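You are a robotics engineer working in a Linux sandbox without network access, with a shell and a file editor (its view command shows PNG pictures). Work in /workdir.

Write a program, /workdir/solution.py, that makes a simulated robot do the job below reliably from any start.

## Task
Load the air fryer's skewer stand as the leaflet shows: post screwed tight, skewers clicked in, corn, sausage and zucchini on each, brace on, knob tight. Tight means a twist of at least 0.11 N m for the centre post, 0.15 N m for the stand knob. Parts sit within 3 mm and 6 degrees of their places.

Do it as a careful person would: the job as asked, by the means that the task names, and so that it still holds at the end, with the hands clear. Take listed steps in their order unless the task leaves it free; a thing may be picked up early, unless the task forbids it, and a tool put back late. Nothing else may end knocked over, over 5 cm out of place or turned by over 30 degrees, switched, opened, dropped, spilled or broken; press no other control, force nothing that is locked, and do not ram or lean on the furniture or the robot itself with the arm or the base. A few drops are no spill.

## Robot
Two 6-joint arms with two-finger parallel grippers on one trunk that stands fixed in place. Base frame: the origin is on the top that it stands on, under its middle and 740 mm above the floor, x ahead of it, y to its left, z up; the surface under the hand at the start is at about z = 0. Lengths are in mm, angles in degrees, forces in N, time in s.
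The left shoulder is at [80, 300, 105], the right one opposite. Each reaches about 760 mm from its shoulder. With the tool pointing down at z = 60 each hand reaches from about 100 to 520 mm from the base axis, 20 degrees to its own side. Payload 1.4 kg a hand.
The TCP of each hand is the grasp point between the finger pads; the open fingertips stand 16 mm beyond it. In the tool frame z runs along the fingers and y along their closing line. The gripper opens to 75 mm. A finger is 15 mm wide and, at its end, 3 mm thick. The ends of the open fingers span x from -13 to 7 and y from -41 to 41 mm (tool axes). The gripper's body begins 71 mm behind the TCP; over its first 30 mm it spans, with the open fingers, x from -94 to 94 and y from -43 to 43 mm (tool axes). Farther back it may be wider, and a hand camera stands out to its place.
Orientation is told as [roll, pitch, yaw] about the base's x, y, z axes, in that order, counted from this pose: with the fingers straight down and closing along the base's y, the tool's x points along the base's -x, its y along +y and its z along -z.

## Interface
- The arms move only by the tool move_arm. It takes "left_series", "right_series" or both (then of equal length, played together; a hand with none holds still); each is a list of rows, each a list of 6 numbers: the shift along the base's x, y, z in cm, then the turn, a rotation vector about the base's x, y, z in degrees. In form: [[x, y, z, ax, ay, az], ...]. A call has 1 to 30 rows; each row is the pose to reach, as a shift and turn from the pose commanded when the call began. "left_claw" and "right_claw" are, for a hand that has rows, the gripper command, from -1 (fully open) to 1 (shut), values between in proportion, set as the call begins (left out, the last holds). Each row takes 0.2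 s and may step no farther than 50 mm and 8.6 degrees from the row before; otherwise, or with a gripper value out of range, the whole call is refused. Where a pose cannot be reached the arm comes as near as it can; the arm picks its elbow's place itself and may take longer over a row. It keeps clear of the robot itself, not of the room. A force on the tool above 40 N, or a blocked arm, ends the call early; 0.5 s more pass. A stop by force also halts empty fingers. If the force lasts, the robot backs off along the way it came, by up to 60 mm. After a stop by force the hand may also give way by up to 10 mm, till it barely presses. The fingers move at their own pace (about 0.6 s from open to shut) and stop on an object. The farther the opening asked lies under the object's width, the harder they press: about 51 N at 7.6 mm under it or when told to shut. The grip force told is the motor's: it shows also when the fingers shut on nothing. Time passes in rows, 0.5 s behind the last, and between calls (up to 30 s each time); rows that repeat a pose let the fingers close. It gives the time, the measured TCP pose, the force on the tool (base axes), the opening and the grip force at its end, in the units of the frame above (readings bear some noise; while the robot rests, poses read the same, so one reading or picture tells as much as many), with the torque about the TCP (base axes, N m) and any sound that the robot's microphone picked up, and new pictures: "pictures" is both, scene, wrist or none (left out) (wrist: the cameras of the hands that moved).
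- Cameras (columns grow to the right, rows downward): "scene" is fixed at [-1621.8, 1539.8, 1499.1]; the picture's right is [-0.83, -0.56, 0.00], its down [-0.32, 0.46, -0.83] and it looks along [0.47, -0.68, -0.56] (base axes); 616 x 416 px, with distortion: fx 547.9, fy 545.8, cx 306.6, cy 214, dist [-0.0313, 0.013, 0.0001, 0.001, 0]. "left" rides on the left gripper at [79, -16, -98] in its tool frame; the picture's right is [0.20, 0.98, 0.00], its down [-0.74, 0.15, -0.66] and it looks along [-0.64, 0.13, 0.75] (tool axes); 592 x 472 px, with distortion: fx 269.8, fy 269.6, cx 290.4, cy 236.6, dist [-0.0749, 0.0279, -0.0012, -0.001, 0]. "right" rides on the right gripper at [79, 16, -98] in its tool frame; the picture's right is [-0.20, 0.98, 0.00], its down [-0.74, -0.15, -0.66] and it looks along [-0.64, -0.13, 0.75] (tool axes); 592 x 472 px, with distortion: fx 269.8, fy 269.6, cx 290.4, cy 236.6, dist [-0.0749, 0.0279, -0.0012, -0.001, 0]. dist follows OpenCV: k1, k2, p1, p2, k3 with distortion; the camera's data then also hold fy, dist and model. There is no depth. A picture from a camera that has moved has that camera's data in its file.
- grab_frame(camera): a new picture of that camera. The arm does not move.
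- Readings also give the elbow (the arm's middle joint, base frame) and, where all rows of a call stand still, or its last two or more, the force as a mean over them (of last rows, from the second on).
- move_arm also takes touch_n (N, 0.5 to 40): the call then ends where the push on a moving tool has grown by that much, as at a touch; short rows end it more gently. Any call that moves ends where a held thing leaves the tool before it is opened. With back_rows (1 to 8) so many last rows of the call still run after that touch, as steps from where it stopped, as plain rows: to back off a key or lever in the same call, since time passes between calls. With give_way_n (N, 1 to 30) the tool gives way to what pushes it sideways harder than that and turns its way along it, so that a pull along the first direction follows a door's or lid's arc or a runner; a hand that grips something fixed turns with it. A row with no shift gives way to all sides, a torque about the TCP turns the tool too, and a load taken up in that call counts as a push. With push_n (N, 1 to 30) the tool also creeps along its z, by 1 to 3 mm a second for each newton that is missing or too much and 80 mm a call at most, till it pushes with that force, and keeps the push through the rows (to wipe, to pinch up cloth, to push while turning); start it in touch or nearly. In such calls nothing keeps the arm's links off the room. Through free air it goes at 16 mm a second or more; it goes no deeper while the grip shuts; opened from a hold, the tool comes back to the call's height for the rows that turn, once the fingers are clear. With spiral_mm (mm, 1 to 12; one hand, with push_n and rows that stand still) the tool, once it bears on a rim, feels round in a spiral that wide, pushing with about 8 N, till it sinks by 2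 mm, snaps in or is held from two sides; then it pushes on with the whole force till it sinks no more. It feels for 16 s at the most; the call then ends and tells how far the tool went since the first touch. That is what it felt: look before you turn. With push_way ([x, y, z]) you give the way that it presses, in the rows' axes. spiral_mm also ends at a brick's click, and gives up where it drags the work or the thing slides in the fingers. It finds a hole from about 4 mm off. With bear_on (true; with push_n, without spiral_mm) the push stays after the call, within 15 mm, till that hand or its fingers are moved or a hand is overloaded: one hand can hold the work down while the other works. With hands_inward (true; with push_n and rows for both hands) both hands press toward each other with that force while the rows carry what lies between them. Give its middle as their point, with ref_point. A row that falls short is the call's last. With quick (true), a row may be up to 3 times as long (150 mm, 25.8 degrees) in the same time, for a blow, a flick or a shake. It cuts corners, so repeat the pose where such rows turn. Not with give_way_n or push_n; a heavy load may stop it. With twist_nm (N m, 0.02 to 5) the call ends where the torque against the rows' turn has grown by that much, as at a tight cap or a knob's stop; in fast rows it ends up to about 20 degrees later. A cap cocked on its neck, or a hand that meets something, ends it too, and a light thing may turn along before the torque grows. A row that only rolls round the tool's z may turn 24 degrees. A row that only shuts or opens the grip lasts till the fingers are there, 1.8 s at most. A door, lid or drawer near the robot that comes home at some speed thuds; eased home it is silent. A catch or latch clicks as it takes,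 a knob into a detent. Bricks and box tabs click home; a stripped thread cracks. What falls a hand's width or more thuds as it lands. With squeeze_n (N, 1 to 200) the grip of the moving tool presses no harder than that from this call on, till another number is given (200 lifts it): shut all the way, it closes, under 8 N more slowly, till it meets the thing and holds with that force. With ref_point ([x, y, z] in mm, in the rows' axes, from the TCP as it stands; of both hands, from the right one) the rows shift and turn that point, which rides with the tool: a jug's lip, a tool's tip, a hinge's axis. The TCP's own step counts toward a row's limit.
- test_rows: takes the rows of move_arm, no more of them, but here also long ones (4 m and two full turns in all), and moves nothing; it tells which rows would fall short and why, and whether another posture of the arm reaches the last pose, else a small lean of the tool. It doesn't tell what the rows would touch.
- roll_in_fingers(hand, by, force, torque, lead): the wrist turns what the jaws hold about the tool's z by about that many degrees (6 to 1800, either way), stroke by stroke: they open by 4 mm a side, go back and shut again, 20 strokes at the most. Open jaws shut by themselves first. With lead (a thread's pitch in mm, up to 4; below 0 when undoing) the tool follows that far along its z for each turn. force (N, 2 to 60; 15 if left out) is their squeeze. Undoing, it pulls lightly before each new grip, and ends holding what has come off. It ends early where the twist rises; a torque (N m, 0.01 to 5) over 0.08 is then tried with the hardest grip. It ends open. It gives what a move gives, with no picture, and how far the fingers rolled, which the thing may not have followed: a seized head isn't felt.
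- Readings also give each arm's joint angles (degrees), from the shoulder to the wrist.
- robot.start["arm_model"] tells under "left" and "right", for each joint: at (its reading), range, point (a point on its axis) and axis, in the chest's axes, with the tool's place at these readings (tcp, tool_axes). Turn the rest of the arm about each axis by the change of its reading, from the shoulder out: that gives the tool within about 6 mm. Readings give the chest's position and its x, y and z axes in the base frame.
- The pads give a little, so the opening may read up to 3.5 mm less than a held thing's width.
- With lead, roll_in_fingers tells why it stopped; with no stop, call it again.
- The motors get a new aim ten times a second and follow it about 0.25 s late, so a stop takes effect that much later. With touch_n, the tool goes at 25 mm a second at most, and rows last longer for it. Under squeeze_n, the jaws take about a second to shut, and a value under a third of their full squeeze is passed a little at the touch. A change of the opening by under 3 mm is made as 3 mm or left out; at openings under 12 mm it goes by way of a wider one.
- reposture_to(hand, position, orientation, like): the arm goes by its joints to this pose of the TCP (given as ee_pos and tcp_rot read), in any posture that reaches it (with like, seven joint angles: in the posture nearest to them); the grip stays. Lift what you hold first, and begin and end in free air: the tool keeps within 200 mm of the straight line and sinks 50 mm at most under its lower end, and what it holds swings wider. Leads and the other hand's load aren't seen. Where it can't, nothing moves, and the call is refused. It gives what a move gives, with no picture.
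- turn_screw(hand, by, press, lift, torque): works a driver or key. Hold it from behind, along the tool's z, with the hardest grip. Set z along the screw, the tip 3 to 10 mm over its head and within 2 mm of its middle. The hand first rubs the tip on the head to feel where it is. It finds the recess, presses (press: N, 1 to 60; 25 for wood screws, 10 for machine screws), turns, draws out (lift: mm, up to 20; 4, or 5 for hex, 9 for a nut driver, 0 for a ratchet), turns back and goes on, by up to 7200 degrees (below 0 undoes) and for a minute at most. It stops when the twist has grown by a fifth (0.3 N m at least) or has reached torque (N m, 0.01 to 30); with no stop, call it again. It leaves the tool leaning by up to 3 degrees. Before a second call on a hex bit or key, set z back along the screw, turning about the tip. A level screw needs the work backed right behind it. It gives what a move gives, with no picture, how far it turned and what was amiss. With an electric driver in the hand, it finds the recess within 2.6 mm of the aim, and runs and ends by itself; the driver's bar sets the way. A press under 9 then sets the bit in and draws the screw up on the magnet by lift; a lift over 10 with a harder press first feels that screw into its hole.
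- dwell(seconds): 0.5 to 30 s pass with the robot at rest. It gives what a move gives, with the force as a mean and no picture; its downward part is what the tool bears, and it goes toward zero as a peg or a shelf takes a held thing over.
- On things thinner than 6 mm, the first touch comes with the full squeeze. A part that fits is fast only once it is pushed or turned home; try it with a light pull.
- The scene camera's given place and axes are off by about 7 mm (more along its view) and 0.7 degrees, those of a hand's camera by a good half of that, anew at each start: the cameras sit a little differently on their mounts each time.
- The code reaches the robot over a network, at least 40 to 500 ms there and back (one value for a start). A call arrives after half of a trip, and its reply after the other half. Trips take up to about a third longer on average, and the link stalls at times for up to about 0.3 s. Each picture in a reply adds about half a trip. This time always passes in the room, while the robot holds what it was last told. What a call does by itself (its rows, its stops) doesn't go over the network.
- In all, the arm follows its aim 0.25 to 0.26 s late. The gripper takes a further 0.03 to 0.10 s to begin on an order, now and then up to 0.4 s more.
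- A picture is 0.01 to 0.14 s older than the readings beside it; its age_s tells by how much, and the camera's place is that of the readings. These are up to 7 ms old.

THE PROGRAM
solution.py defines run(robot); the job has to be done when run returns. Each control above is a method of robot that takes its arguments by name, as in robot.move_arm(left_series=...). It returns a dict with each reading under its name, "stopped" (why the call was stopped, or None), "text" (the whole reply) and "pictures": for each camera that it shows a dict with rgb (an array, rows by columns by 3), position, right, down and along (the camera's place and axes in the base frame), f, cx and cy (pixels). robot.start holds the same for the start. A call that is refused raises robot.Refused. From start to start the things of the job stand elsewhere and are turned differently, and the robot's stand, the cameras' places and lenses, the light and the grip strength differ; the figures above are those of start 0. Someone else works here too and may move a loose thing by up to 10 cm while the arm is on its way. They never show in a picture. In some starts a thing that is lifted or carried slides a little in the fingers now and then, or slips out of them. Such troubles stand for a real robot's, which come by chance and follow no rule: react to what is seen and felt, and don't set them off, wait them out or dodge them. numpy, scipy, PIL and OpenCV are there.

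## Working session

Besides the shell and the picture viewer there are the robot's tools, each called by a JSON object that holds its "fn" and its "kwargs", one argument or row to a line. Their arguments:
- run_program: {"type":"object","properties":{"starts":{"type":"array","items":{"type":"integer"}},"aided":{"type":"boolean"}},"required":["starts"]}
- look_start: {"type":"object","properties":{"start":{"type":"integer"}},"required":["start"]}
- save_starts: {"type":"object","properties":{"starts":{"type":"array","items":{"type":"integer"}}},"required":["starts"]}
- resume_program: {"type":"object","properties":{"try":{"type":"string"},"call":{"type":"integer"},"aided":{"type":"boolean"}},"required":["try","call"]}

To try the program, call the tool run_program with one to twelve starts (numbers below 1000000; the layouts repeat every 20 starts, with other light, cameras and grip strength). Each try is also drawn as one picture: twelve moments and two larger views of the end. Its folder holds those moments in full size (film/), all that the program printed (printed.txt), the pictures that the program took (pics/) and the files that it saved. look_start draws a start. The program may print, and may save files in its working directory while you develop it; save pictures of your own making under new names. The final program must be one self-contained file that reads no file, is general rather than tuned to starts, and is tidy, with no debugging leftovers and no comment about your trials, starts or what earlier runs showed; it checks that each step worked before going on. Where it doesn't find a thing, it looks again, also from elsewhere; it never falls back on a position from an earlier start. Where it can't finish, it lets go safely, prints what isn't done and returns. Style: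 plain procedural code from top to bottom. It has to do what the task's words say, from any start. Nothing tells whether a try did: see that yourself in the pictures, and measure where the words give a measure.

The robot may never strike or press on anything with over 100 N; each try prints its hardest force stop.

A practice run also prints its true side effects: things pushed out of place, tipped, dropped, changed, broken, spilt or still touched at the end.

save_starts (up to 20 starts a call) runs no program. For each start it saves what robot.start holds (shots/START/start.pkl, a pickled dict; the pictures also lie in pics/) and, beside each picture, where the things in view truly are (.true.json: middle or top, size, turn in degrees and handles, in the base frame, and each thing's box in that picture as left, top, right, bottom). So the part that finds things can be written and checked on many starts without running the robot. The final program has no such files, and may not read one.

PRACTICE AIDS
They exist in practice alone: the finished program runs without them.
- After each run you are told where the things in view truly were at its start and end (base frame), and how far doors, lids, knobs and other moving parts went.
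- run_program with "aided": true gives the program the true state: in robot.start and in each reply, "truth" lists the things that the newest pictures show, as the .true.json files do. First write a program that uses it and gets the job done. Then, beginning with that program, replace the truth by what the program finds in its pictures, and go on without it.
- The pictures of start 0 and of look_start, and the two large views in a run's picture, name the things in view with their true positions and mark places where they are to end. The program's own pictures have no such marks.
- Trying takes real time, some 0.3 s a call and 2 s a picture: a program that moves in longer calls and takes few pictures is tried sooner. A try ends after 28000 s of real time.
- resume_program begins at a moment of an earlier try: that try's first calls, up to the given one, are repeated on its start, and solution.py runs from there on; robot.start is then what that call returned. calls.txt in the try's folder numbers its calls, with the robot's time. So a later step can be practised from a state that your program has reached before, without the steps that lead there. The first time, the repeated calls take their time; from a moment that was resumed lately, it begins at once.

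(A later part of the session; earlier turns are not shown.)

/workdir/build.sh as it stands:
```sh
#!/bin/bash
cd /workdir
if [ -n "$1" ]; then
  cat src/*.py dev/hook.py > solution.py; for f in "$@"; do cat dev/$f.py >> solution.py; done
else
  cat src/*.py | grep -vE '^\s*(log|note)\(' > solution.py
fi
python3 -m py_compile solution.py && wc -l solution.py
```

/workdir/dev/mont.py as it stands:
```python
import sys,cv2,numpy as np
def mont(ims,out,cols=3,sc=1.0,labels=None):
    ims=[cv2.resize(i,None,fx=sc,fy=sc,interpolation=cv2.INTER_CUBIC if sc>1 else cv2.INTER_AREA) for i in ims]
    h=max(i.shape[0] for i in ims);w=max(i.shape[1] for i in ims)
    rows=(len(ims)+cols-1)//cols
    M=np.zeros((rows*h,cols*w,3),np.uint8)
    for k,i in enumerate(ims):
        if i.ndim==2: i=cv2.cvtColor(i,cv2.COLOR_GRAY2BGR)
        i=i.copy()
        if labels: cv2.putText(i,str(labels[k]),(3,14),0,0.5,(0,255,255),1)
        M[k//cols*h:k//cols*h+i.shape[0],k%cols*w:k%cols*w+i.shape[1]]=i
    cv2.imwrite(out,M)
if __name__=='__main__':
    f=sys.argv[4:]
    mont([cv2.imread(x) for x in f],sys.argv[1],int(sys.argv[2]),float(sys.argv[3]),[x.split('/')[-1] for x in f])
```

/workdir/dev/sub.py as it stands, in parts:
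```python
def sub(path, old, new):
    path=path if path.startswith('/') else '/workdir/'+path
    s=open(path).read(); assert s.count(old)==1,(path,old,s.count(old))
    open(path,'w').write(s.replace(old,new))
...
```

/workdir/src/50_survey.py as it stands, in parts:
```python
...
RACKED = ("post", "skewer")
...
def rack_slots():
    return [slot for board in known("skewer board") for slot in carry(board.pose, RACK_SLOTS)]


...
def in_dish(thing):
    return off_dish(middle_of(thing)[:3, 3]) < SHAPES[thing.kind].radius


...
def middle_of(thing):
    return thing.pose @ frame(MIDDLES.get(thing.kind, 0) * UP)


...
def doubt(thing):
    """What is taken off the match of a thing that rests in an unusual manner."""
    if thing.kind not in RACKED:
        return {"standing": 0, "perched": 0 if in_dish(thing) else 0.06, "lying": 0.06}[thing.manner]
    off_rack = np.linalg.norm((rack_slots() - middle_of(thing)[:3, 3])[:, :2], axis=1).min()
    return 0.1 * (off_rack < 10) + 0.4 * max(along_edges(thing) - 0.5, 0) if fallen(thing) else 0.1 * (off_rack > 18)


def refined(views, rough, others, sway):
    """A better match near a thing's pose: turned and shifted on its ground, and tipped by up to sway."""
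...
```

```bash
cd /workdir && cat src/70_mount.py src/90_run.py; cat dev/hook.py dev/f1.py dev/f3.py dev/f4.py dev/v4.py
```

```text
# ---------------------------------------------------------------- seating things

def lower(arm, seat, start, end, pace):
    """Lets the held thing down over its seat; gives the height that it came to."""
    glide(arm, holding_at(arm, seat, start), holding_at(arm, seat, end), pace)
    return offset_from(arm, seat)[2]


def enter(arm, seat):
    """Lowers the held thing into its hole or on to its pin, trying round about if it lands on the rim.

    Gives the seat, shifted to where the thing went in.
    """
    entry, drift = PARTS[arm.held.kind].entry, np.zeros(3)
    for attempt in range(8):
        beside = shifted(seat, -drift if attempt < 2 else 2.8 * ring(6)[attempt - 2])
        aim(arm, beside)
        settle(arm, holding_at(arm, beside, entry + 2))
        height = lower(arm, beside, entry + 2, entry - 9, 0.7)
        if entry - 3.5 < height < entry - 1:
            height = lower(arm, beside, entry - 9, entry - 12, 0.25)
        log("enter", offset_from(arm, seat), state(arm))
        if height < entry - 3.2 and holds(arm):
            return beside
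        drift = ((tool_pose(arm) - holding_at(arm, beside, 0))[:3, 3] * [0.7, 0.7, 0]).clip(-2, 2)
        lower(arm, beside, entry - 9, entry + 6, 2)
    raise Setback(f"the {arm.held.kind} did not go in")


def click(arm, seat):
    """Presses the skewer straight down, harder and harder, until it snaps in."""
    for force in (6, 11, 16, 20, 24, 28, 32):
        resting = posture_for(arm, holding_at(arm, seat, offset_from(arm, seat)[2]))
        pressing = resting + deflection(arm, resting, -force * UP, (job.dish.pose @ seat)[:3, 3])
        moved = play(arm, wiggled(np.linspace(commanded(arm), pressing, 5)[1:], 2.3, 2.0) + [pressing])
        log("push", force, offset_from(arm, seat), state(arm))
        if "snap" in job.heard or not moved:
            break
    play(arm, list(np.linspace(commanded(arm), resting, 4)[1:]) + fading(resting, 4))
    expect("snap" in job.heard, "the skewer did not click in")


def twist(arm):
    """The torque against a clockwise turn; the joints' friction adds up to 0.16 N m to it."""
    return job.reply[arm.side + "_ft_torque"][2]


def swing(arm, seat, start, end, height, pace):
    """Postures that turn the hand about the seat's axis from one heading to another."""
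    headings = np.linspace(start, end, 2 + int(abs(end - start) / pace))[1:]
    return [posture_for(arm, holding_at(arm, seat, height, heading)) for heading in headings]


def tighten(arm, seat, height, last):
    """Turns on in small steps; true once the twist stays well above what is asked."""
    heading, twists = offset_from(arm, seat)[5], [0.0]
    for heading in np.arange(heading - 3, max(heading - 40, last), -2.0):
        play(arm, swing(arm, seat, heading, heading, height - 6, 2))
        twists.append(twist(arm) - TIGHT[arm.held.kind])
        log("more", round(twist(arm), 2), offset_from(arm, seat), state(arm))
        if min(twists[-2:]) > 0.25 or min(twists[-5:]) > 0.18:
            return True
    return False


def screw(arm, seat):
    """Turns the held thing clockwise, stroke by stroke, until it is tight right at the start of a stroke."""
    free = rate_seat(arm, arm.held.kind, seat, arm.grip) > 0
    first = 10.0 * np.argmin([*free[1:10], False])
    last = max(-10.0 * np.argmin([*free[:-15:-1], False]), first - 160)
    expect(first - last > 30, f"there is no room to turn the {arm.held.kind}")
    heading, turned, top = 0.0, 0.0, offset_from(arm, seat)[2]
    log("strokes", first, last)
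    while turned < 9 * 360:
        height = max(top - turned / 360, 0)
        met = not play(arm, swing(arm, seat, heading, last, height - 6, 6), twist_nm=0.12) or twist(arm) > 0.24
        log("turn", met, round(turned), round(twist(arm), 2), offset_from(arm, seat), state(arm))
        tight = met and tighten(arm, seat, height, last)
        turned, heading = turned + max(heading - offset_from(arm, seat)[5], 10), offset_from(arm, seat)[5]
        if tight or heading < last + 30:
            play(arm, swing(arm, seat, heading, heading, height, 6))
            if tight and heading > first - 45:
                return True
            set_opening(arm, PARTS[arm.held.kind].width + 10)
            back = swing(arm, seat, heading, first, height, 7)
            play(arm, back + fading(back[-1], 4))
            set_opening(arm, 0)
            expect(holds(arm), f"the {arm.held.kind} is not between the fingers")
            heading = first
    return False


def fasten(arm, seat):
    """Brings the entered thing home in the way that it needs, and lets go of it."""
    thing = arm.held
    park(other_arm(arm))
    if thing.kind == "skewer":
        click(arm, seat)
    elif thing.kind not in TIGHT:
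        lower(arm, seat, PARTS[thing.kind].entry - 9, 6, 3)
        height = lower(arm, seat, 6, -5, 1.0)
        log("down", offset_from(arm, seat), state(arm))
        expect(height < 9, f"the {thing.kind} does not go all the way down")
    try:
        job.fastened = thing.kind not in TIGHT or screw(arm, seat)
    finally:
        let_go(arm)
        job.things.remove(thing)


def inspect(views, kind, seat):
    """Notes what the pictures show in the seat; true if a thing of that kind is down in it and was fastened."""
    expect(measure_stand(views[0]) > 0.4, "the stand is not where it was")
    views[1:] = map(place_by_stand, views[1:])
    job.things = [thing for thing in job.things if thing not in known(kind) or not in_seat(thing, seat)]
    thing = locate_in_seat(views, kind, seat, job.things)
    share = fit(views, [thing], [1, 1, 2, 0.5, 0.5, 1], others=job.things)
    height, heading = step_between(job.dish.pose @ seat, thing.pose)[[2, 5]]
    note("inspect", views, [thing], share, thing.score, height)
    if share > 0.3 and thing.score > 0.2:
        job.things.append(thing)
        if job.fastened if kind in FASTENED else height < 7 and abs(heading) < 10:
            thing.mounted, thing.pose = True, job.dish.pose @ seat
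    return thing.mounted


def mount(kind, seat):
    """Takes a thing of that kind, or goes on with the one in hand, and fixes it in its seat.

    False if the thing had to be let go on the way, to be taken with a better grip.
    """
    job.heard, job.fastened, entered = "", False, False
    arm = next((arm for arm in job.arms if arm.held), None)
    if arm is None:
        arm = take_hold(kind, seat)
        entered = kind in FASTENED and in_seat(arm.held, seat)
        if not entered:
            lift(arm, seat)
    if entered:
        seated = stepped(seat, [0, 0, 0, 0, 0, offset_from(arm, seat)[5]])
    else:
        turned = line_up(arm, seat) if arm.direct else None
        if turned is None:
            set_aside(arm)
            return False
        seated = enter(arm, turned)
        if kind in FASTENED and not firm(kind, arm.grip):
            let_go(arm)
            return False
    fasten(arm, seated)
    expect(inspect([take_view(arm)], kind, seat), f"the {kind} is not home")
    return True


# ---------------------------------------------------------------- the job

ATTEMPTS = 7


def wake(robot):
    job.robot, job.reply, job.heard, job.random = robot, robot.start, "", np.random.default_rng(0)
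    job.arms = job.left, job.right = make_arm("left"), make_arm("right")
    job.things = [make_thing("unseen", frame())]
    job.fixed = np.vstack([skin(0, 0, 60, 0, 400)] + [skin(*arm.points[0][:2], 45, 0, 130) for arm in job.arms])[::7]
    for arm in job.arms:
        play(arm, sweep(arm, commanded(arm), commanded(arm) + [0, -30, 10, 0, 0, 0], 20))


def prepare():
    """Calibrates both arms on the dish and finds all things on the table."""
    job.things, job.last_seen, dishes = [make_thing("unseen", frame())], [], []
    for arm in job.arms:
        park(other_arm(arm))
        dishes.append(calibrate(arm))
    job.dish = make_thing("dish", align_arms(dishes))
    job.things.append(job.dish)
    views, dishes = survey(), []
    for arm in job.arms:
        park(other_arm(arm))
        dishes.append(refine_calibration(arm))
    job.dish.pose = align_arms(dishes)
    for view in views:
        place_view(view)
    forget_loose()
    read_table(views)


def draw_out():
    """Takes both hands straight up out of the work, with whatever they still hold."""
    call("dwell", seconds=2)
    for arm in job.arms:
        if arm.held and not holds(arm):
            let_go(arm)
        rise(arm, 140 - tool_pose(arm)[2, 3] + (35 if arm.held else 0))


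def get_ready():
    """Prepares for the job, from the beginning again after each setback."""
    for _ in range(4):
        try:
            return prepare()
        except Setback as setback:
            print(f"getting ready: {setback}")
            draw_out()
    raise Setback("the arms could not be made ready")


def recover(kind, seat):
    """Draws the hands out of the work and looks afresh; tells whether the seat turns out to be filled."""
    draw_out()
    for arm in job.arms:
        if arm.held and job.attempt % 3 == 0 and kind not in RACKED:
            set_aside(arm)
        arm.sway = 3.0 if job.attempt > 1 else arm.sway
    for arm in job.arms:
        park(arm)
    free = job.right if job.left.held else job.left
    if other_arm(free).held:
        find_stand(free)
        return False
    forget_loose()
    job.things.append(make_thing("unseen", frame()))
    find_stand(free)
    awaited, views = make_thing(kind, job.dish.pose @ seat), []
    for _ in range(2):
        watch(free, awaited, (middle_of(awaited) - views[0].pose)[:3, 3] if views else UP)
        views.append(take_view(free))
    filled = inspect(views, kind, seat)
    survey(min(25 * (job.attempt - 1), 75))
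    return filled


def carry_out(kind, seat):
    """Mounts one thing, looking afresh and trying again after each setback."""
    for job.attempt in range(ATTEMPTS):
        try:
            if job.attempt and recover(kind, seat) or any(mount(kind, seat) for _ in range(3)):
                return
        except Setback as setback:
            print(f"{kind}: {setback}")
    raise Setback(f"the {kind} could not be mounted")


def stand_back():
    """Sets down whatever is held and takes both hands clear."""
    for arm in job.arms:
        with suppress(Setback):
            if arm.held:
                put_back(arm) if holds(arm) else let_go(arm)
            rise(arm, 140 - tool_pose(arm)[2, 3])
            park(arm)


def run(robot):
    steps = [("post", np.zeros(3))] + [(kind, spoke) for kind in ("skewer", *FOODS) for spoke in SPOKES]
    steps += [("brace", np.zeros(3)), ("knob", np.zeros(3))]
    try:
        wake(robot)
        get_ready()
        while steps:
            kind, place = steps[0]
            carry_out(kind, frame(place + PARTS[kind].seat * UP))
            steps.pop(0)
        print("The skewer stand is loaded.")
    except Setback as setback:
        print(f"Stopped: {setback}. Not mounted: {', '.join(kind for kind, _ in steps)}.")
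    stand_back()


# ================================================================ DEV
import pickle, time
np.set_printoptions(linewidth=200, suppress=True, precision=2)
LOGF = open("log.txt", "w")
VIEWS = []
VIEWF = open("stream.pkl", "wb")
import resource
def mem(): return resource.getrusage(resource.RUSAGE_SELF).ru_maxrss // 1024
def log(*a):
    LOGF.write(f"[{job.reply['clock']:.0f} c{NC[0]}] " + " ".join(map(str, a)) + "\n"); LOGF.flush()
NC = [0]
TAG = [""]
_call = call
def call(control, **k):
    r = _call(control, **k); NC[0] += 1
    extra = {a: b for a, b in r.items() if a not in job.robot.start and "mean force" not in a and "joints allow" not in a and "stops so far" not in a}
    lines = [l for l in r["text"].split("\n") if l.split(":")[0] not in r]
    if r["stopped"] or extra or lines: log("  !!", control, r["stopped"], extra, lines)
    return r
_allowed = allowed
def allowed(arm, postures, *a):
    real = job.robot; said = []
    class R:
        Refused = real.Refused
        def test_rows(s, **k):
            try: r = real.test_rows(**k)
            except real.Refused as e: said.append(str(e)); raise
            said.append(r["text"]); return r
    job.robot = R(); NC[0] += 1
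    try: r = _allowed(arm, postures, *a)
    finally: job.robot = real
    if not r: log("  not allowed", len(postures), postures[0], postures[-1], said[0][:260])
    return r
def take_view(arm):
    r = job.robot.grab_frame(camera=arm.side); NC[0] += 1
    v = make_view(arm, r["pictures"][arm.side], read_angles(arm), opening(arm))
    v.truth = r.get("truth"); job.truth = v.truth
    v.rec = dict(side=arm.side, pic=v.lens, angles=v.angles, width=v.width, truth=v.truth, tag=TAG[0], call=NC[0], offset=arm.offset.copy(), base=arm.base.copy(), mount=arm.mount.copy(),
                 things=[(t.kind, t.pose.copy(), t.mounted, t is arm.held) for t in job.things])
    pickle.dump(v.rec, VIEWF); VIEWF.flush(); VIEWS.append(dict(truth=v.truth))
    return v
def dump():
    pickle.dump(dict(start={k: v for k, v in job.robot.start.items()},  cal={a.side: (a.offset, a.mount, a.base) for a in job.arms}), open("views.pkl", "wb"))
KIND = {"drip dish": "dish", "centre post": "post", "skewer": "skewer", "corn wheel": "corn", "sausage piece": "sausage", "zucchini round": "zucchini", "three-armed brace": "brace", "stand knob": "knob"}
def from_truth(lists):
    out = []
    for T in lists:
        for t in T or []:
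            k = KIND.get(t["name"]) or ("leaflet" if "leaflet" in t["name"] else None)
            if k is None or k == "dish": continue
            c = np.array(t["centre"], float); c[2] -= t["size"][2] / 2
            p = frame(c, turn([0, 0, t["yaw"] + 90]))
            if k == "leaflet": p = stepped(p, [-96, 0, 0, 0, 0, 0])
            out = [o for o in out if not (o.kind == k and np.linalg.norm(o.pose[:3, 3] - p[:3, 3]) < 15)] + [make_thing(k, p)]
    return out
def truth_things():
    L = [job.robot.start["truth"]] + [v["truth"] for v in VIEWS]
    d = [t for T in L for t in T if t["name"] == "drip dish"][0]
    C = frame([0, 0, 0], turn([0, 0, (heading_of(job.dish.pose) - d["yaw"] - 90 + 60) % 120 - 60]))
    C[:2, 3] = job.dish.pose[:2, 3] - (C[:3, :3] @ d["centre"])[:2]
    job.C = C
    out = from_truth(L)
    for t in out:
        if t.kind == "brace": t.pose = stepped(t.pose, [-13, 0, 0, 0, 0, 0])
    for name in ("vegetable board", "skewer board"):
        t = [t for T in L for t in T if t["name"] == name][0]
        out.append(make_thing(name, frame([*t["centre"][:2], 0], turn([0, 0, t["yaw"] + 90]))))
    for t in out: t.pose = C @ t.pose
    return out
def checkpoint(name):
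    st = {k: v for k, v in vars(job).items() if k not in ("robot",)}
    pickle.dump((st, job.robot.start, NC[0]), open(f"ck_{name}.pkl", "wb")); log("CHECKPOINT", name, "call", NC[0])
def restore(robot, path):
    global NUMBERS
    st, start, NC[0] = pickle.load(open(path, "rb"))
    job.last_seen = []; vars(job).update(st); job.reply = dict(job.reply, **robot.start); NUMBERS = counter(100000 + 1000 * NC[0])
    class R:
        def __getattr__(s, k): return start if k == "start" else getattr(robot, k)
    job.robot = R()
def snap(view, things, name, sc=3):
    im = (255 * (view.lens["rgb"][:, :, ::-1] / 255.) ** .7).astype("uint8"); im = cv2.resize(im, None, fx=sc, fy=sc, interpolation=cv2.INTER_CUBIC)
    U = (project(view, outline(view, things, [t for t in job.things if t not in things])[:, :3]) + .5) * sc - .5
    for u in U: cv2.circle(im, tuple(np.round(u * 16).astype(int)), 12, (0, 0, 255), -1, cv2.LINE_AA, 4)
    c = project(view, cloud_of(things).mean(0)) * sc; w = 900 if len(things) > 1 or things[0].kind in ("dish", "brace") else 600
    x, y = int(np.clip(c[0] - w / 2, 0, im.shape[1] - w)), int(np.clip(c[1] - w / 2, 0, im.shape[0] - w))
    cv2.imwrite(f"s{view.rec['call']:04d}_{name.replace(' ', '_')}.jpg", cv2.resize(im[y:y + w, x:x + w], (600, 600), interpolation=cv2.INTER_AREA))
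def true_of(thing):
    T = [t for t in job.truth or [] if KIND.get(t["name"]) == thing.kind]
    if not T or not hasattr(job, "C"): return ""
    c = carry(inverse(job.C), cloud_of([thing]).mean(0)); t = min(T, key=lambda t: np.linalg.norm(t["centre"] - c))
    return f"| true {carry(job.C, t['centre']).round()} z {t['foot_top_z'][0]} tilt {t['tilt']} yaw {t['yaw']}"
def set_C():
    D = [t for v in VIEWS for t in v["truth"] or [] if t["name"] == "drip dish"]
    if D:
        d = D[-1]; C = frame([0, 0, 0], turn([0, 0, (heading_of(job.dish.pose) - d["yaw"] - 90 + 60) % 120 - 60]))
        C[:2, 3] = job.dish.pose[:2, 3] - (C[:3, :3] @ d["centre"])[:2]; job.C = C
def note(name, views, things, *a):
    if name == "survey":
        set_C(); job.truth = [t for v in views for t in v.truth or []]
        for t in things:
            if not t.mounted: log("  SURVEY", t.kind, round(float(t.score), 2), t.pose[:3, 3], f"lean {lean(t.pose):.0f}", true_of(t))
        return
    log(name, things[0].kind, *[round(float(x), 2) for x in a], things[0].pose[:3, 3], f"lean {lean(things[0].pose):.1f} h {heading_of(things[0].pose):.1f}", true_of(things[0]))
    for v in views if isinstance(views, list) else [views]: snap(v, things, name)
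def state(arm, ref=None):
    r = job.reply; s = arm.side; t = tool_pose(arm)
    out = f"dq {commanded(arm) - read_angles(arm)} F {r[s + '_wrist_force']} T {r[s + '_ft_torque']} w {r[s + '_gripper_width']} g {r[s + '_gripper_force']}"
    if ref is not None and arm.grip is not None: out = f"part {step_between(ref, t @ arm.grip)} " + out
    return out
def jtorque(arm):
    q = read_angles(arm); ch = links(arm, q); tcp = forward(arm, q)[:3, 3]
    F = np.array(job.reply[arm.side + "_wrist_force"]); T = np.array(job.reply[arm.side + "_ft_torque"])
    return np.array([-(l[:3, :3] @ ax) @ (cross(tcp - carry(l, o), F) / 1000 + T) for l, ax, o in zip(ch, arm.axes, arm.points)])

T0 = time.time()
_mount, _recover, _run, _print = mount, recover, run, print
def print(*a): _print(f"[{job.reply['clock']:.0f} c{NC[0]}]", *a); log("PRINT", *a)
def mount(kind, seat):
    job.pending = (kind, seat); checkpoint(f"{NC[0]:04d}_mount_{kind}"); log("real", round(time.time() - T0), "mem", mem()); return _mount(kind, seat)
def recover(kind, seat):
    job.pending = (kind, seat); checkpoint(f"{NC[0]:04d}_recover_{kind}"); return _recover(kind, seat)
def run(robot):
    try: _run(robot)
    except Exception:
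        import traceback; log(traceback.format_exc()); _print("EXC", traceback.format_exc()[-400:])
    finally: dump(); log("real", round(time.time() - T0))
DROP = dict(phase=None, seen=set())
DR = np.random.default_rng(int(time.time() * 1000) % 2 ** 31)
CHANCE = dict(post=0, skewer=0, corn=0.35, sausage=0.35, zucchini=0.35, brace=0.6, knob=0.6)
ATTEMPTS = 4
def drop(arm, phase):
    if DROP["phase"] == phase:
        DROP["phase"] = None
        log("DROP", arm.held.kind, phase, (tool_pose(arm) @ arm.grip)[:3, 3], "dish", job.dish.pose[:3, 3])
        set_opening(arm, PARTS[arm.held.kind].width + 10); set_opening(arm, 0, PARTS[arm.held.kind].squeeze)
        raise Setback(f"INJECTED drop at {phase}")
_carry_out, _lift, _travel, _aim, _note = carry_out, lift, travel, aim, note
def carry_out(kind, seat):
    DROP["phase"] = DR.choice(["lift", "carry", "carry", "hover", "hover", "aimed"]) if DR.random() < CHANCE[kind] else None
    DROP["kind"] = kind
    try: _carry_out(kind, seat)
    except Setback as e:
        print("GAVE UP", e); stand_back()
        if kind in ("brace", "post", "skewer"): raise
def lift(arm, seat):
    _lift(arm, seat); drop(arm, "lift")
def travel(arm, goal, margin=12, onward=()):
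    if arm.held and DROP["phase"] == "carry" and goal is not None:
        p = route(arm, commanded(arm), goal, margin)
        if p: play(arm, p[:max(1, int(len(p) * DR.uniform(0.2, 0.95)))]); drop(arm, "carry")
    return _travel(arm, goal, margin, onward)
def aim(arm, seat):
    drop(arm, "hover"); _aim(arm, seat); drop(arm, "aimed")
def note(name, views, things, *a):
    _note(name, views, things, *a)
    if name == "survey" and "kind" in DROP:
        T = {tuple(np.round(np.array(t["centre"]) / 4)): t for t in job.truth if KIND.get(t["name"]) == DROP["kind"]}
        for t in T.values(): log("  TRUE", DROP["kind"], carry(job.C, t["centre"]).round(), "dish frame", carry(inverse(job.dish.pose) @ job.C, t["centre"]).round(), "z", t["foot_top_z"], "tilt", t["tilt"])
DROP = dict(phase=None)
DR = np.random.default_rng(int(time.time() * 1000) % 2 ** 31)
ATTEMPTS = 5
def natural(): return any(t["name"] == "drip dish" and t["centre"][:2] == [265.0, 69.0] for t in job.robot.start["truth"])
def drop(arm, phase):
    if DROP["phase"] == phase:
        DROP["phase"] = None
        log("DROP", arm.held.kind, phase, (tool_pose(arm) @ arm.grip)[:3, 3], "dish", job.dish.pose[:3, 3])
        set_opening(arm, PARTS[arm.held.kind].width + 20); set_opening(arm, 0, PARTS[arm.held.kind].squeeze)
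        raise Setback(f"INJECTED drop at {phase}")
_carry_out, _lift, _travel, _note = carry_out, lift, travel, note
def carry_out(kind, seat):
    if natural(): return _carry_out(kind, seat)
    if kind not in RACKED: raise Setback("end of scenario")
    DROP["phase"] = DR.choice(["lift", "carry", "carry", "carry", "slide early", "slide late"]); DROP["kind"] = kind
    try: _carry_out(kind, seat)
    except Setback as e:
        print("GAVE UP", e); stand_back()
        if kind == "skewer": raise
def lift(arm, seat):
    if str(DROP["phase"]).startswith("slide"):
        late = DROP["phase"] == "slide late"; DROP["phase"] = None
        d = DR.uniform(24, 34) if arm.held.kind == "post" else DR.uniform(8, 14) if late else DR.uniform(15, 35)
        late = late and d < 15
        log("SLIDE", arm.held.kind, round(d), "late" if late else "early")
        set_opening(arm, PARTS[arm.held.kind].width + 10); settle(arm, shifted(arm.source, d * UP)); set_opening(arm, 0)
        if late: return glide(arm, tool_pose(arm), shifted(arm.source, (35 + d) * UP), 3)
        real = glide
        def once(arm, a, b, pace):
            globals()["glide"] = real
            return real(arm, tool_pose(arm), b, pace)
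        globals()["glide"] = once
    _lift(arm, seat); drop(arm, "lift")
def travel(arm, goal, margin=12, onward=()):
    if arm.held and DROP["phase"] == "carry" and goal is not None:
        p = route(arm, commanded(arm), goal, margin)
        if p: play(arm, p[:max(1, int(len(p) * DR.uniform(0.15, 0.7)))]); drop(arm, "carry")
    return _travel(arm, goal, margin, onward)
def note(name, views, things, *a):
    _note(name, views, things, *a)
    if name == "survey" and "kind" in DROP:
        T = {tuple(np.round(np.array(t["centre"]) / 4)): t for t in job.truth if KIND.get(t["name"]) == DROP["kind"]}
        for t in T.values(): log("  TRUE", DROP["kind"], carry(job.C, t["centre"]).round(), "dish frame", carry(inverse(job.dish.pose) @ job.C, t["centre"]).round(), "z", t["foot_top_z"], "tilt", t["tilt"], "yaw", t["yaw"])
exec(open('/workdir/dev/lib.py').read())
LOG=[]
def log(*a): LOG.append(a)
verbose='-v' in sys.argv
for s in [int(a) for a in sys.argv[1:] if a!='-v']:
    V=load(RUNS[s]);T=truths(V);S=[v for v in V if v.tag=='scan'];t0=time.time();LOG.clear()
    job.plinths = [grid(40, 100, 0, step=20) + arm.points[0] * [1, 1, 0] for arm in job.arms]
    read_table(S);out=[];errs=[]
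    for t in T:
        if t.kind not in COUNTS: continue
        c=t.centre-(turn([0,0,t.yaw])@[13,0,0] if t.kind=='brace' else 0)
        C=[(np.linalg.norm((carry(o.pose,[0,0,SHAPES[o.kind].height/2])-c)[:2]),o) for o in known(t.kind)]
        if not C or min(C,key=lambda x:x[0])[0]>24: out.append(f'MISS {t.kind} {t.centre.round()}');continue
        d,o=min(C,key=lambda x:x[0]);dz=(carry(o.pose,[0,0,SHAPES[o.kind].height/2])-c)[2];errs.append([d,dz])
        if abs(lean(o.pose)-t.tilt)>4 or abs(dz)>4: out.append(f'{t.kind} lean {lean(o.pose):.0f}/{t.tilt} dz {dz:.0f}')
    acc=[o for o in job.things if o.kind in COUNTS];rej=[a for a in LOG if not any(np.linalg.norm(a[3]-middle_of(o)[:3,3])<10 for o in known(a[1]))]
    print(s,round(time.time()-t0),'n',len(acc),'min',[(o.kind,round(float(o.score),2)) for o in sorted(acc,key=lambda o:o.score)[:3]],'rej',[(a[1],float(a[2]),a[4]) for a in sorted(rej,key=lambda a:-a[2])[:2]],np.abs(errs).max(0).round(1),out,flush=True)
    if verbose:
        for a in LOG: print('  ',*a)
import resource;print('mem',resource.getrusage(resource.RUSAGE_SELF).ru_maxrss//1024)
```

```bash
cd /workdir && grep -n "RUNS" dev/lib.py | head; (for s in 1 2 3 4 5 6 7 8 9; do timeout 400 python3 dev/v4.py $s 2>&1 | tail -2 | head -1 | cut -c1-400; done) > /tmp/v4_low.txt 2>&1 & sleep 560; cat /tmp/v4_low.txt
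```

```text
42:RUNS={int(d.split('start')[1]):os.path.basename(d) for d in glob.glob('/workdir/runs/01[67]_start*')}
  File "SRC", line 733, in match
2 64 n 15 min [('skewer', 0.33), ('post', 0.37), ('knob', 0.45)] rej [('skewer', 0.54, 0), ('skewer', 0.53, 0)] [3.6 0. ] ['MISS skewer [383. 228.  61.]', 'MISS knob [420.  57.  15.]']
3 51 n 15 min [('post', 0.44), ('skewer', 0.46), ('skewer', 0.48)] rej [('post', 0.26, 95), ('post', 0.23, 87)] [4.8 0. ] []
4 58 n 15 min [('post', 0.35), ('skewer', 0.47), ('skewer', 0.48)] rej [('skewer', 0.22, 96), ('skewer', 0.22, 96)] [6.3 0.3] []
5 44 n 15 min [('post', 0.39), ('sausage', 0.5), ('skewer', 0.51)] rej [('post', 0.18, 101), ('brace', 0.15000000596046448, 0)] [7.6 3.2] []
6 58 n 15 min [('post', 0.37), ('skewer', 0.45), ('sausage', 0.48)] rej [('skewer', 0.26, 96), ('skewer', 0.24, 100)] [9.7 0.7] []
7 47 n 15 min [('post', 0.43), ('skewer', 0.55), ('skewer', 0.55)] rej [('post', 0.24, 87), ('post', 0.22, 101)] [3.5 0.3] []
8 45 n 15 min [('post', 0.38), ('skewer', 0.52), ('skewer', 0.54)] rej [('post', 0.27, 101), ('post', 0.26, 87)] [4.3 0. ] []
9 49 n 15 min [('post', 0.36), ('knob', 0.47), ('skewer', 0.48)] rej [('knob', 0.41, 0), ('knob', 0.36000001430511475, 18)] [8.  0.7] []
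```

```bash
cd /workdir && cat dev/lib.py | sed -n 1,70p; python3 dev/v4.py 2 -v 2>&1 | grep -E "knob|skewer|MISS" | cut -c1-200
```

```text
import sys,pickle,glob,json,time,os
sys.path.insert(0,'/workdir/dev')
from mont import mont
exec(compile(''.join(open(f).read() for f in sorted(glob.glob('/workdir/'+os.environ.get('SRC','src')+'/*.py'))),'SRC','exec'))
np.set_printoptions(linewidth=200,suppress=True,precision=2)
def draw(view,things,others=(),sc=2,crop=None,gamma=.7,col=(0,0,255)):
    im=(255*(view.lens['rgb'][:,:,::-1]/255.)**gamma).astype('uint8');im=cv2.resize(im,None,fx=sc,fy=sc,interpolation=cv2.INTER_CUBIC)
    e=outline(view,things,others) if things else np.zeros((0,7))
    U=(project(view,e[:,:3])+.5)*sc-.5
    for u in U: cv2.circle(im,tuple(np.round(u*16).astype(int)),12,col,-1,cv2.LINE_AA,4)
    if crop:
        c=(U.min(0)+U.max(0))/2 if len(U) else np.array([300,200])*sc
        x=int(np.clip(c[0]-crop[0]/2,0,im.shape[1]-crop[0]));y=int(np.clip(c[1]-crop[1]/2,0,im.shape[0]-crop[1]))
        im=im[y:y+crop[1],x:x+crop[0]]
    return im
def load_views(d):
    D=pickle.load(open(d+'/views.pkl','rb'))
    if 'views' not in D:
        D['views']=[];f=open(d+'/stream.pkl','rb')
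        while f.peek(1): D['views'].append(pickle.load(f))
    return D
def load(run):
    D=load_views(f'/workdir/runs/{run}');job.robot=Record(start=D['start']);job.reply=D['start'];job.random=np.random.default_rng(0)
    job.arms=job.left,job.right=make_arm('left'),make_arm('right');V=[]
    for a in job.arms: a.mount0=a.mount.copy();a.offset,a.mount,a.base=(tuple(D['cal'][a.side])+(frame(),))[:3]
    for r in D['views']:
        v=make_view(getattr(job,r['side']),r['pic'],r['angles'],r['width']);v.rec=r;v.tag=r['tag'];V.append(v)
    return V
def truth_dish(V):
    t=[t for v in V for t in v.rec['truth'] or [] if t['name']=='drip dish'][0]
    return frame([*t['centre'][:2],0],turn([0,0,t['yaw']+90]))
def note(*a): pass
def log(*a): print(*a)
def scene(v):
    """restore job.things as at view v"""
    job.things=[]
    for k,p,m,h in v.rec['things']:
        t=make_thing(k,p.copy());t.mounted=m;job.things.append(t)
        if k=='dish': job.dish=t
        if h: v.arm.held=t
KIND = {"drip dish": "dish", "centre post": "post", "skewer": "skewer", "corn wheel": "corn", "sausage piece": "sausage", "zucchini round": "zucchini", "three-armed brace": "brace", "stand knob": "knob","vegetable board":"vegetable board","skewer board":"skewer board","skewer stand leaflet":"leaflet"}
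RUNS={int(d.split('start')[1]):os.path.basename(d) for d in glob.glob('/workdir/runs/01[67]_start*')}
def truths(V):
    """true things (kind, centre in my frame, tilt, yaw)"""
    L=[]
    for T in [job.robot.start['truth']]+[v.rec['truth'] for v in V]:
        for t in T or []:
            if t['name'] in KIND and not any(o['name']==t['name'] and np.linalg.norm(np.array(o['centre'])-t['centre'])<15 for o in L): L.append(t)
    d=[t for t in L if t['name']=='drip dish'][0]
    dish=[p for k,p,m,h in V[-1].rec['things'] if k=='dish'][0]
    C=frame([0,0,0],turn([0,0,(heading_of(dish)-d['yaw']-90+60)%120-60]));C[:2,3]=dish[:2,3]-(C[:3,:3]@d['centre'])[:2]
    job.dish=make_thing('dish',dish);job.things=[job.dish]
    return [Record(kind=KIND[t['name']],centre=carry(C,t['centre']),tilt=t['tilt'],yaw=t['yaw']+90+heading_of(C),low=t['foot_top_z'][0]) for t in L]
def load_ck(path, park_arms=True):
    st,start,nc=pickle.load(open(path,'rb')); vars(job).update(st); job.robot=Record(start=start); job.reply=dict(job.reply)
    if park_arms:
        for oa in job.arms:
            p=forward(oa,np.array([-35.0,-25,95,80,90,0])); job.reply[oa.side+'_ee_pos']=p[:3,3]; job.reply[oa.side+'_tcp_rot']=Rotation.from_matrix(p[:3,:3]@TOOL_DOWN).as_euler('xyz',degrees=True); oa.command=p
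job.last_seen=[]
2 70 n 15 min [('skewer', 0.33), ('post', 0.37), ('knob', 0.45)] rej [('skewer', 0.54, 0), ('skewer', 0.53, 0)] [3.6 0. ] ['MISS skewer [383. 228.  61.]', 'MISS knob [420.  57.  15.]']
   found knob 0.43 [418.14  55.49  15.58] 32
   found knob 0.45 [388. 227.  19.] 0
   found knob 0.39 [385. 180.  19.] 0
   found knob 0.42 [384. 140.  19.] 0
   found knob 0.11 [106.54 288.76  27.  ] 0
   found knob 0.19 [117.03 329.12  15.  ] 90
   found knob 0.14 [ 214. -423.   19.] 0
   found skewer 0.53 [380.06 139.7   29.  ] 0
   found skewer 0.54 [383.99 183.65  29.  ] 0
   found skewer 0.54 [384.91 227.61  29.  ] 0
   found skewer 0.54 [383. 184.  29.] 0
   found skewer 0.52 [380. 139.  29.] 0
   found skewer 0.27 [434.64  70.85  23.  ] 86
   found skewer 0.33 [120.32 311.68  11.38] 53
   found skewer 0.26 [124.52 347.18   9.  ] 96
   found skewer 0.53 [385. 229.  29.] 0
   found skewer 0.3 [ 225.47 -439.15    9.  ] 96
   found skewer 0.25 [ 269.14 -446.61   23.  ] 112
   found skewer 0.19 [381.78  56.06   9.  ] 80
   found skewer 0.22 [125.15 362.57   9.  ] 96
   found skewer 0.24 [226.67 228.71  23.  ] 112
```

```bash
cd /workdir && SRC=src_031 python3 dev/v4.py 2 -v 2>&1 | grep -E "knob|skewer|MISS" | cut -c1-200; ls runs | grep -E "start(2|22|102|122|142)$"
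```

```text
2 36 n 15 min [('post', 0.37), ('knob', 0.47), ('skewer', 0.53)] rej [('post', 0.1899999976158142, 87), ('knob', 0.15000000596046448, 90)] [3.6 1.8] ['knob lean 18/33 dz -2']
   found skewer 0.53 [380.06 139.7   29.  ] 0
   found skewer 0.54 [383.99 183.65  29.  ] 0
   found skewer 0.58 [384.91 227.61  29.  ] 0
   found knob 0.47 [421.33  55.09  13.19] 18
   found knob 0.12 [100.75 293.26  15.58] 32
   found knob 0.15 [117.25 321.53  15.  ] 90
   found knob 0.08 [130.   272.01  15.58] 32
   found knob 0.06 [ 99.29 252.47  15.58] 32
   found knob 0.14 [ 214. -423.   19.] 0
005_start22
006_start22
016_start2
021_start102
024_start102
025_start122
032_start142
```

```bash
cd /workdir && cat dev/sub.py && python3 - <<'E'
exec(open('dev/sub.py').read())
sub('src/50_survey.py','''    if thing.kind not in RACKED:
        return {"standing": 0, "perched": 0 if in_dish(thing) else 0.06, "lying": 0.06}[thing.manner]
    off_rack = np.linalg.norm((rack_slots() - middle_of(thing)[:3, 3])[:, :2], axis=1).min()
''','''    off_rack = np.linalg.norm((rack_slots() - middle_of(thing)[:3, 3])[:, :2], axis=1).min()
    if thing.kind not in RACKED:
        unusual = thing.manner == "lying" or thing.manner == "perched" and not in_dish(thing)
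        return 0.06 * unusual + 0.2 * (off_rack < 18 and thing.kind == "knob")
''')
E
python3 dev/v4.py 2 -v 2>&1 | grep -E "knob|MISS| n " | cut -c1-200
```

```text
def sub(path, old, new):
    path=path if path.startswith('/') else '/workdir/'+path
    s=open(path).read(); assert s.count(old)==1,(path,old,s.count(old))
    open(path,'w').write(s.replace(old,new))
def between(path, a, b, new):
    path=path if path.startswith('/') else '/workdir/'+path
    s=open(path).read(); i=s.index(a); j=s.index(b,i+1) if b else len(s)
    open(path,'w').write(s[:i]+new+s[j:])
2 50 n 15 min [('post', 0.37), ('knob', 0.43), ('skewer', 0.53)] rej [('knob', 0.25, 0), ('post', 0.24, 87)] [3.6 0.6] []
   found knob 0.43 [418.14  55.49  15.58] 32
   found knob 0.25 [388. 227.  19.] 0
   found knob 0.19 [385. 180.  19.] 0
   found knob 0.22 [384. 140.  19.] 0
   found knob 0.11 [106.54 288.76  27.  ] 0
   found knob 0.19 [117.03 329.12  15.  ] 90
   found knob 0.14 [ 214. -423.   19.] 0
```

```bash
cd /workdir && ./build.sh f1 f3 && rm -rf src_033 && cp -r src src_033
```

```text
2180 solution.py
```

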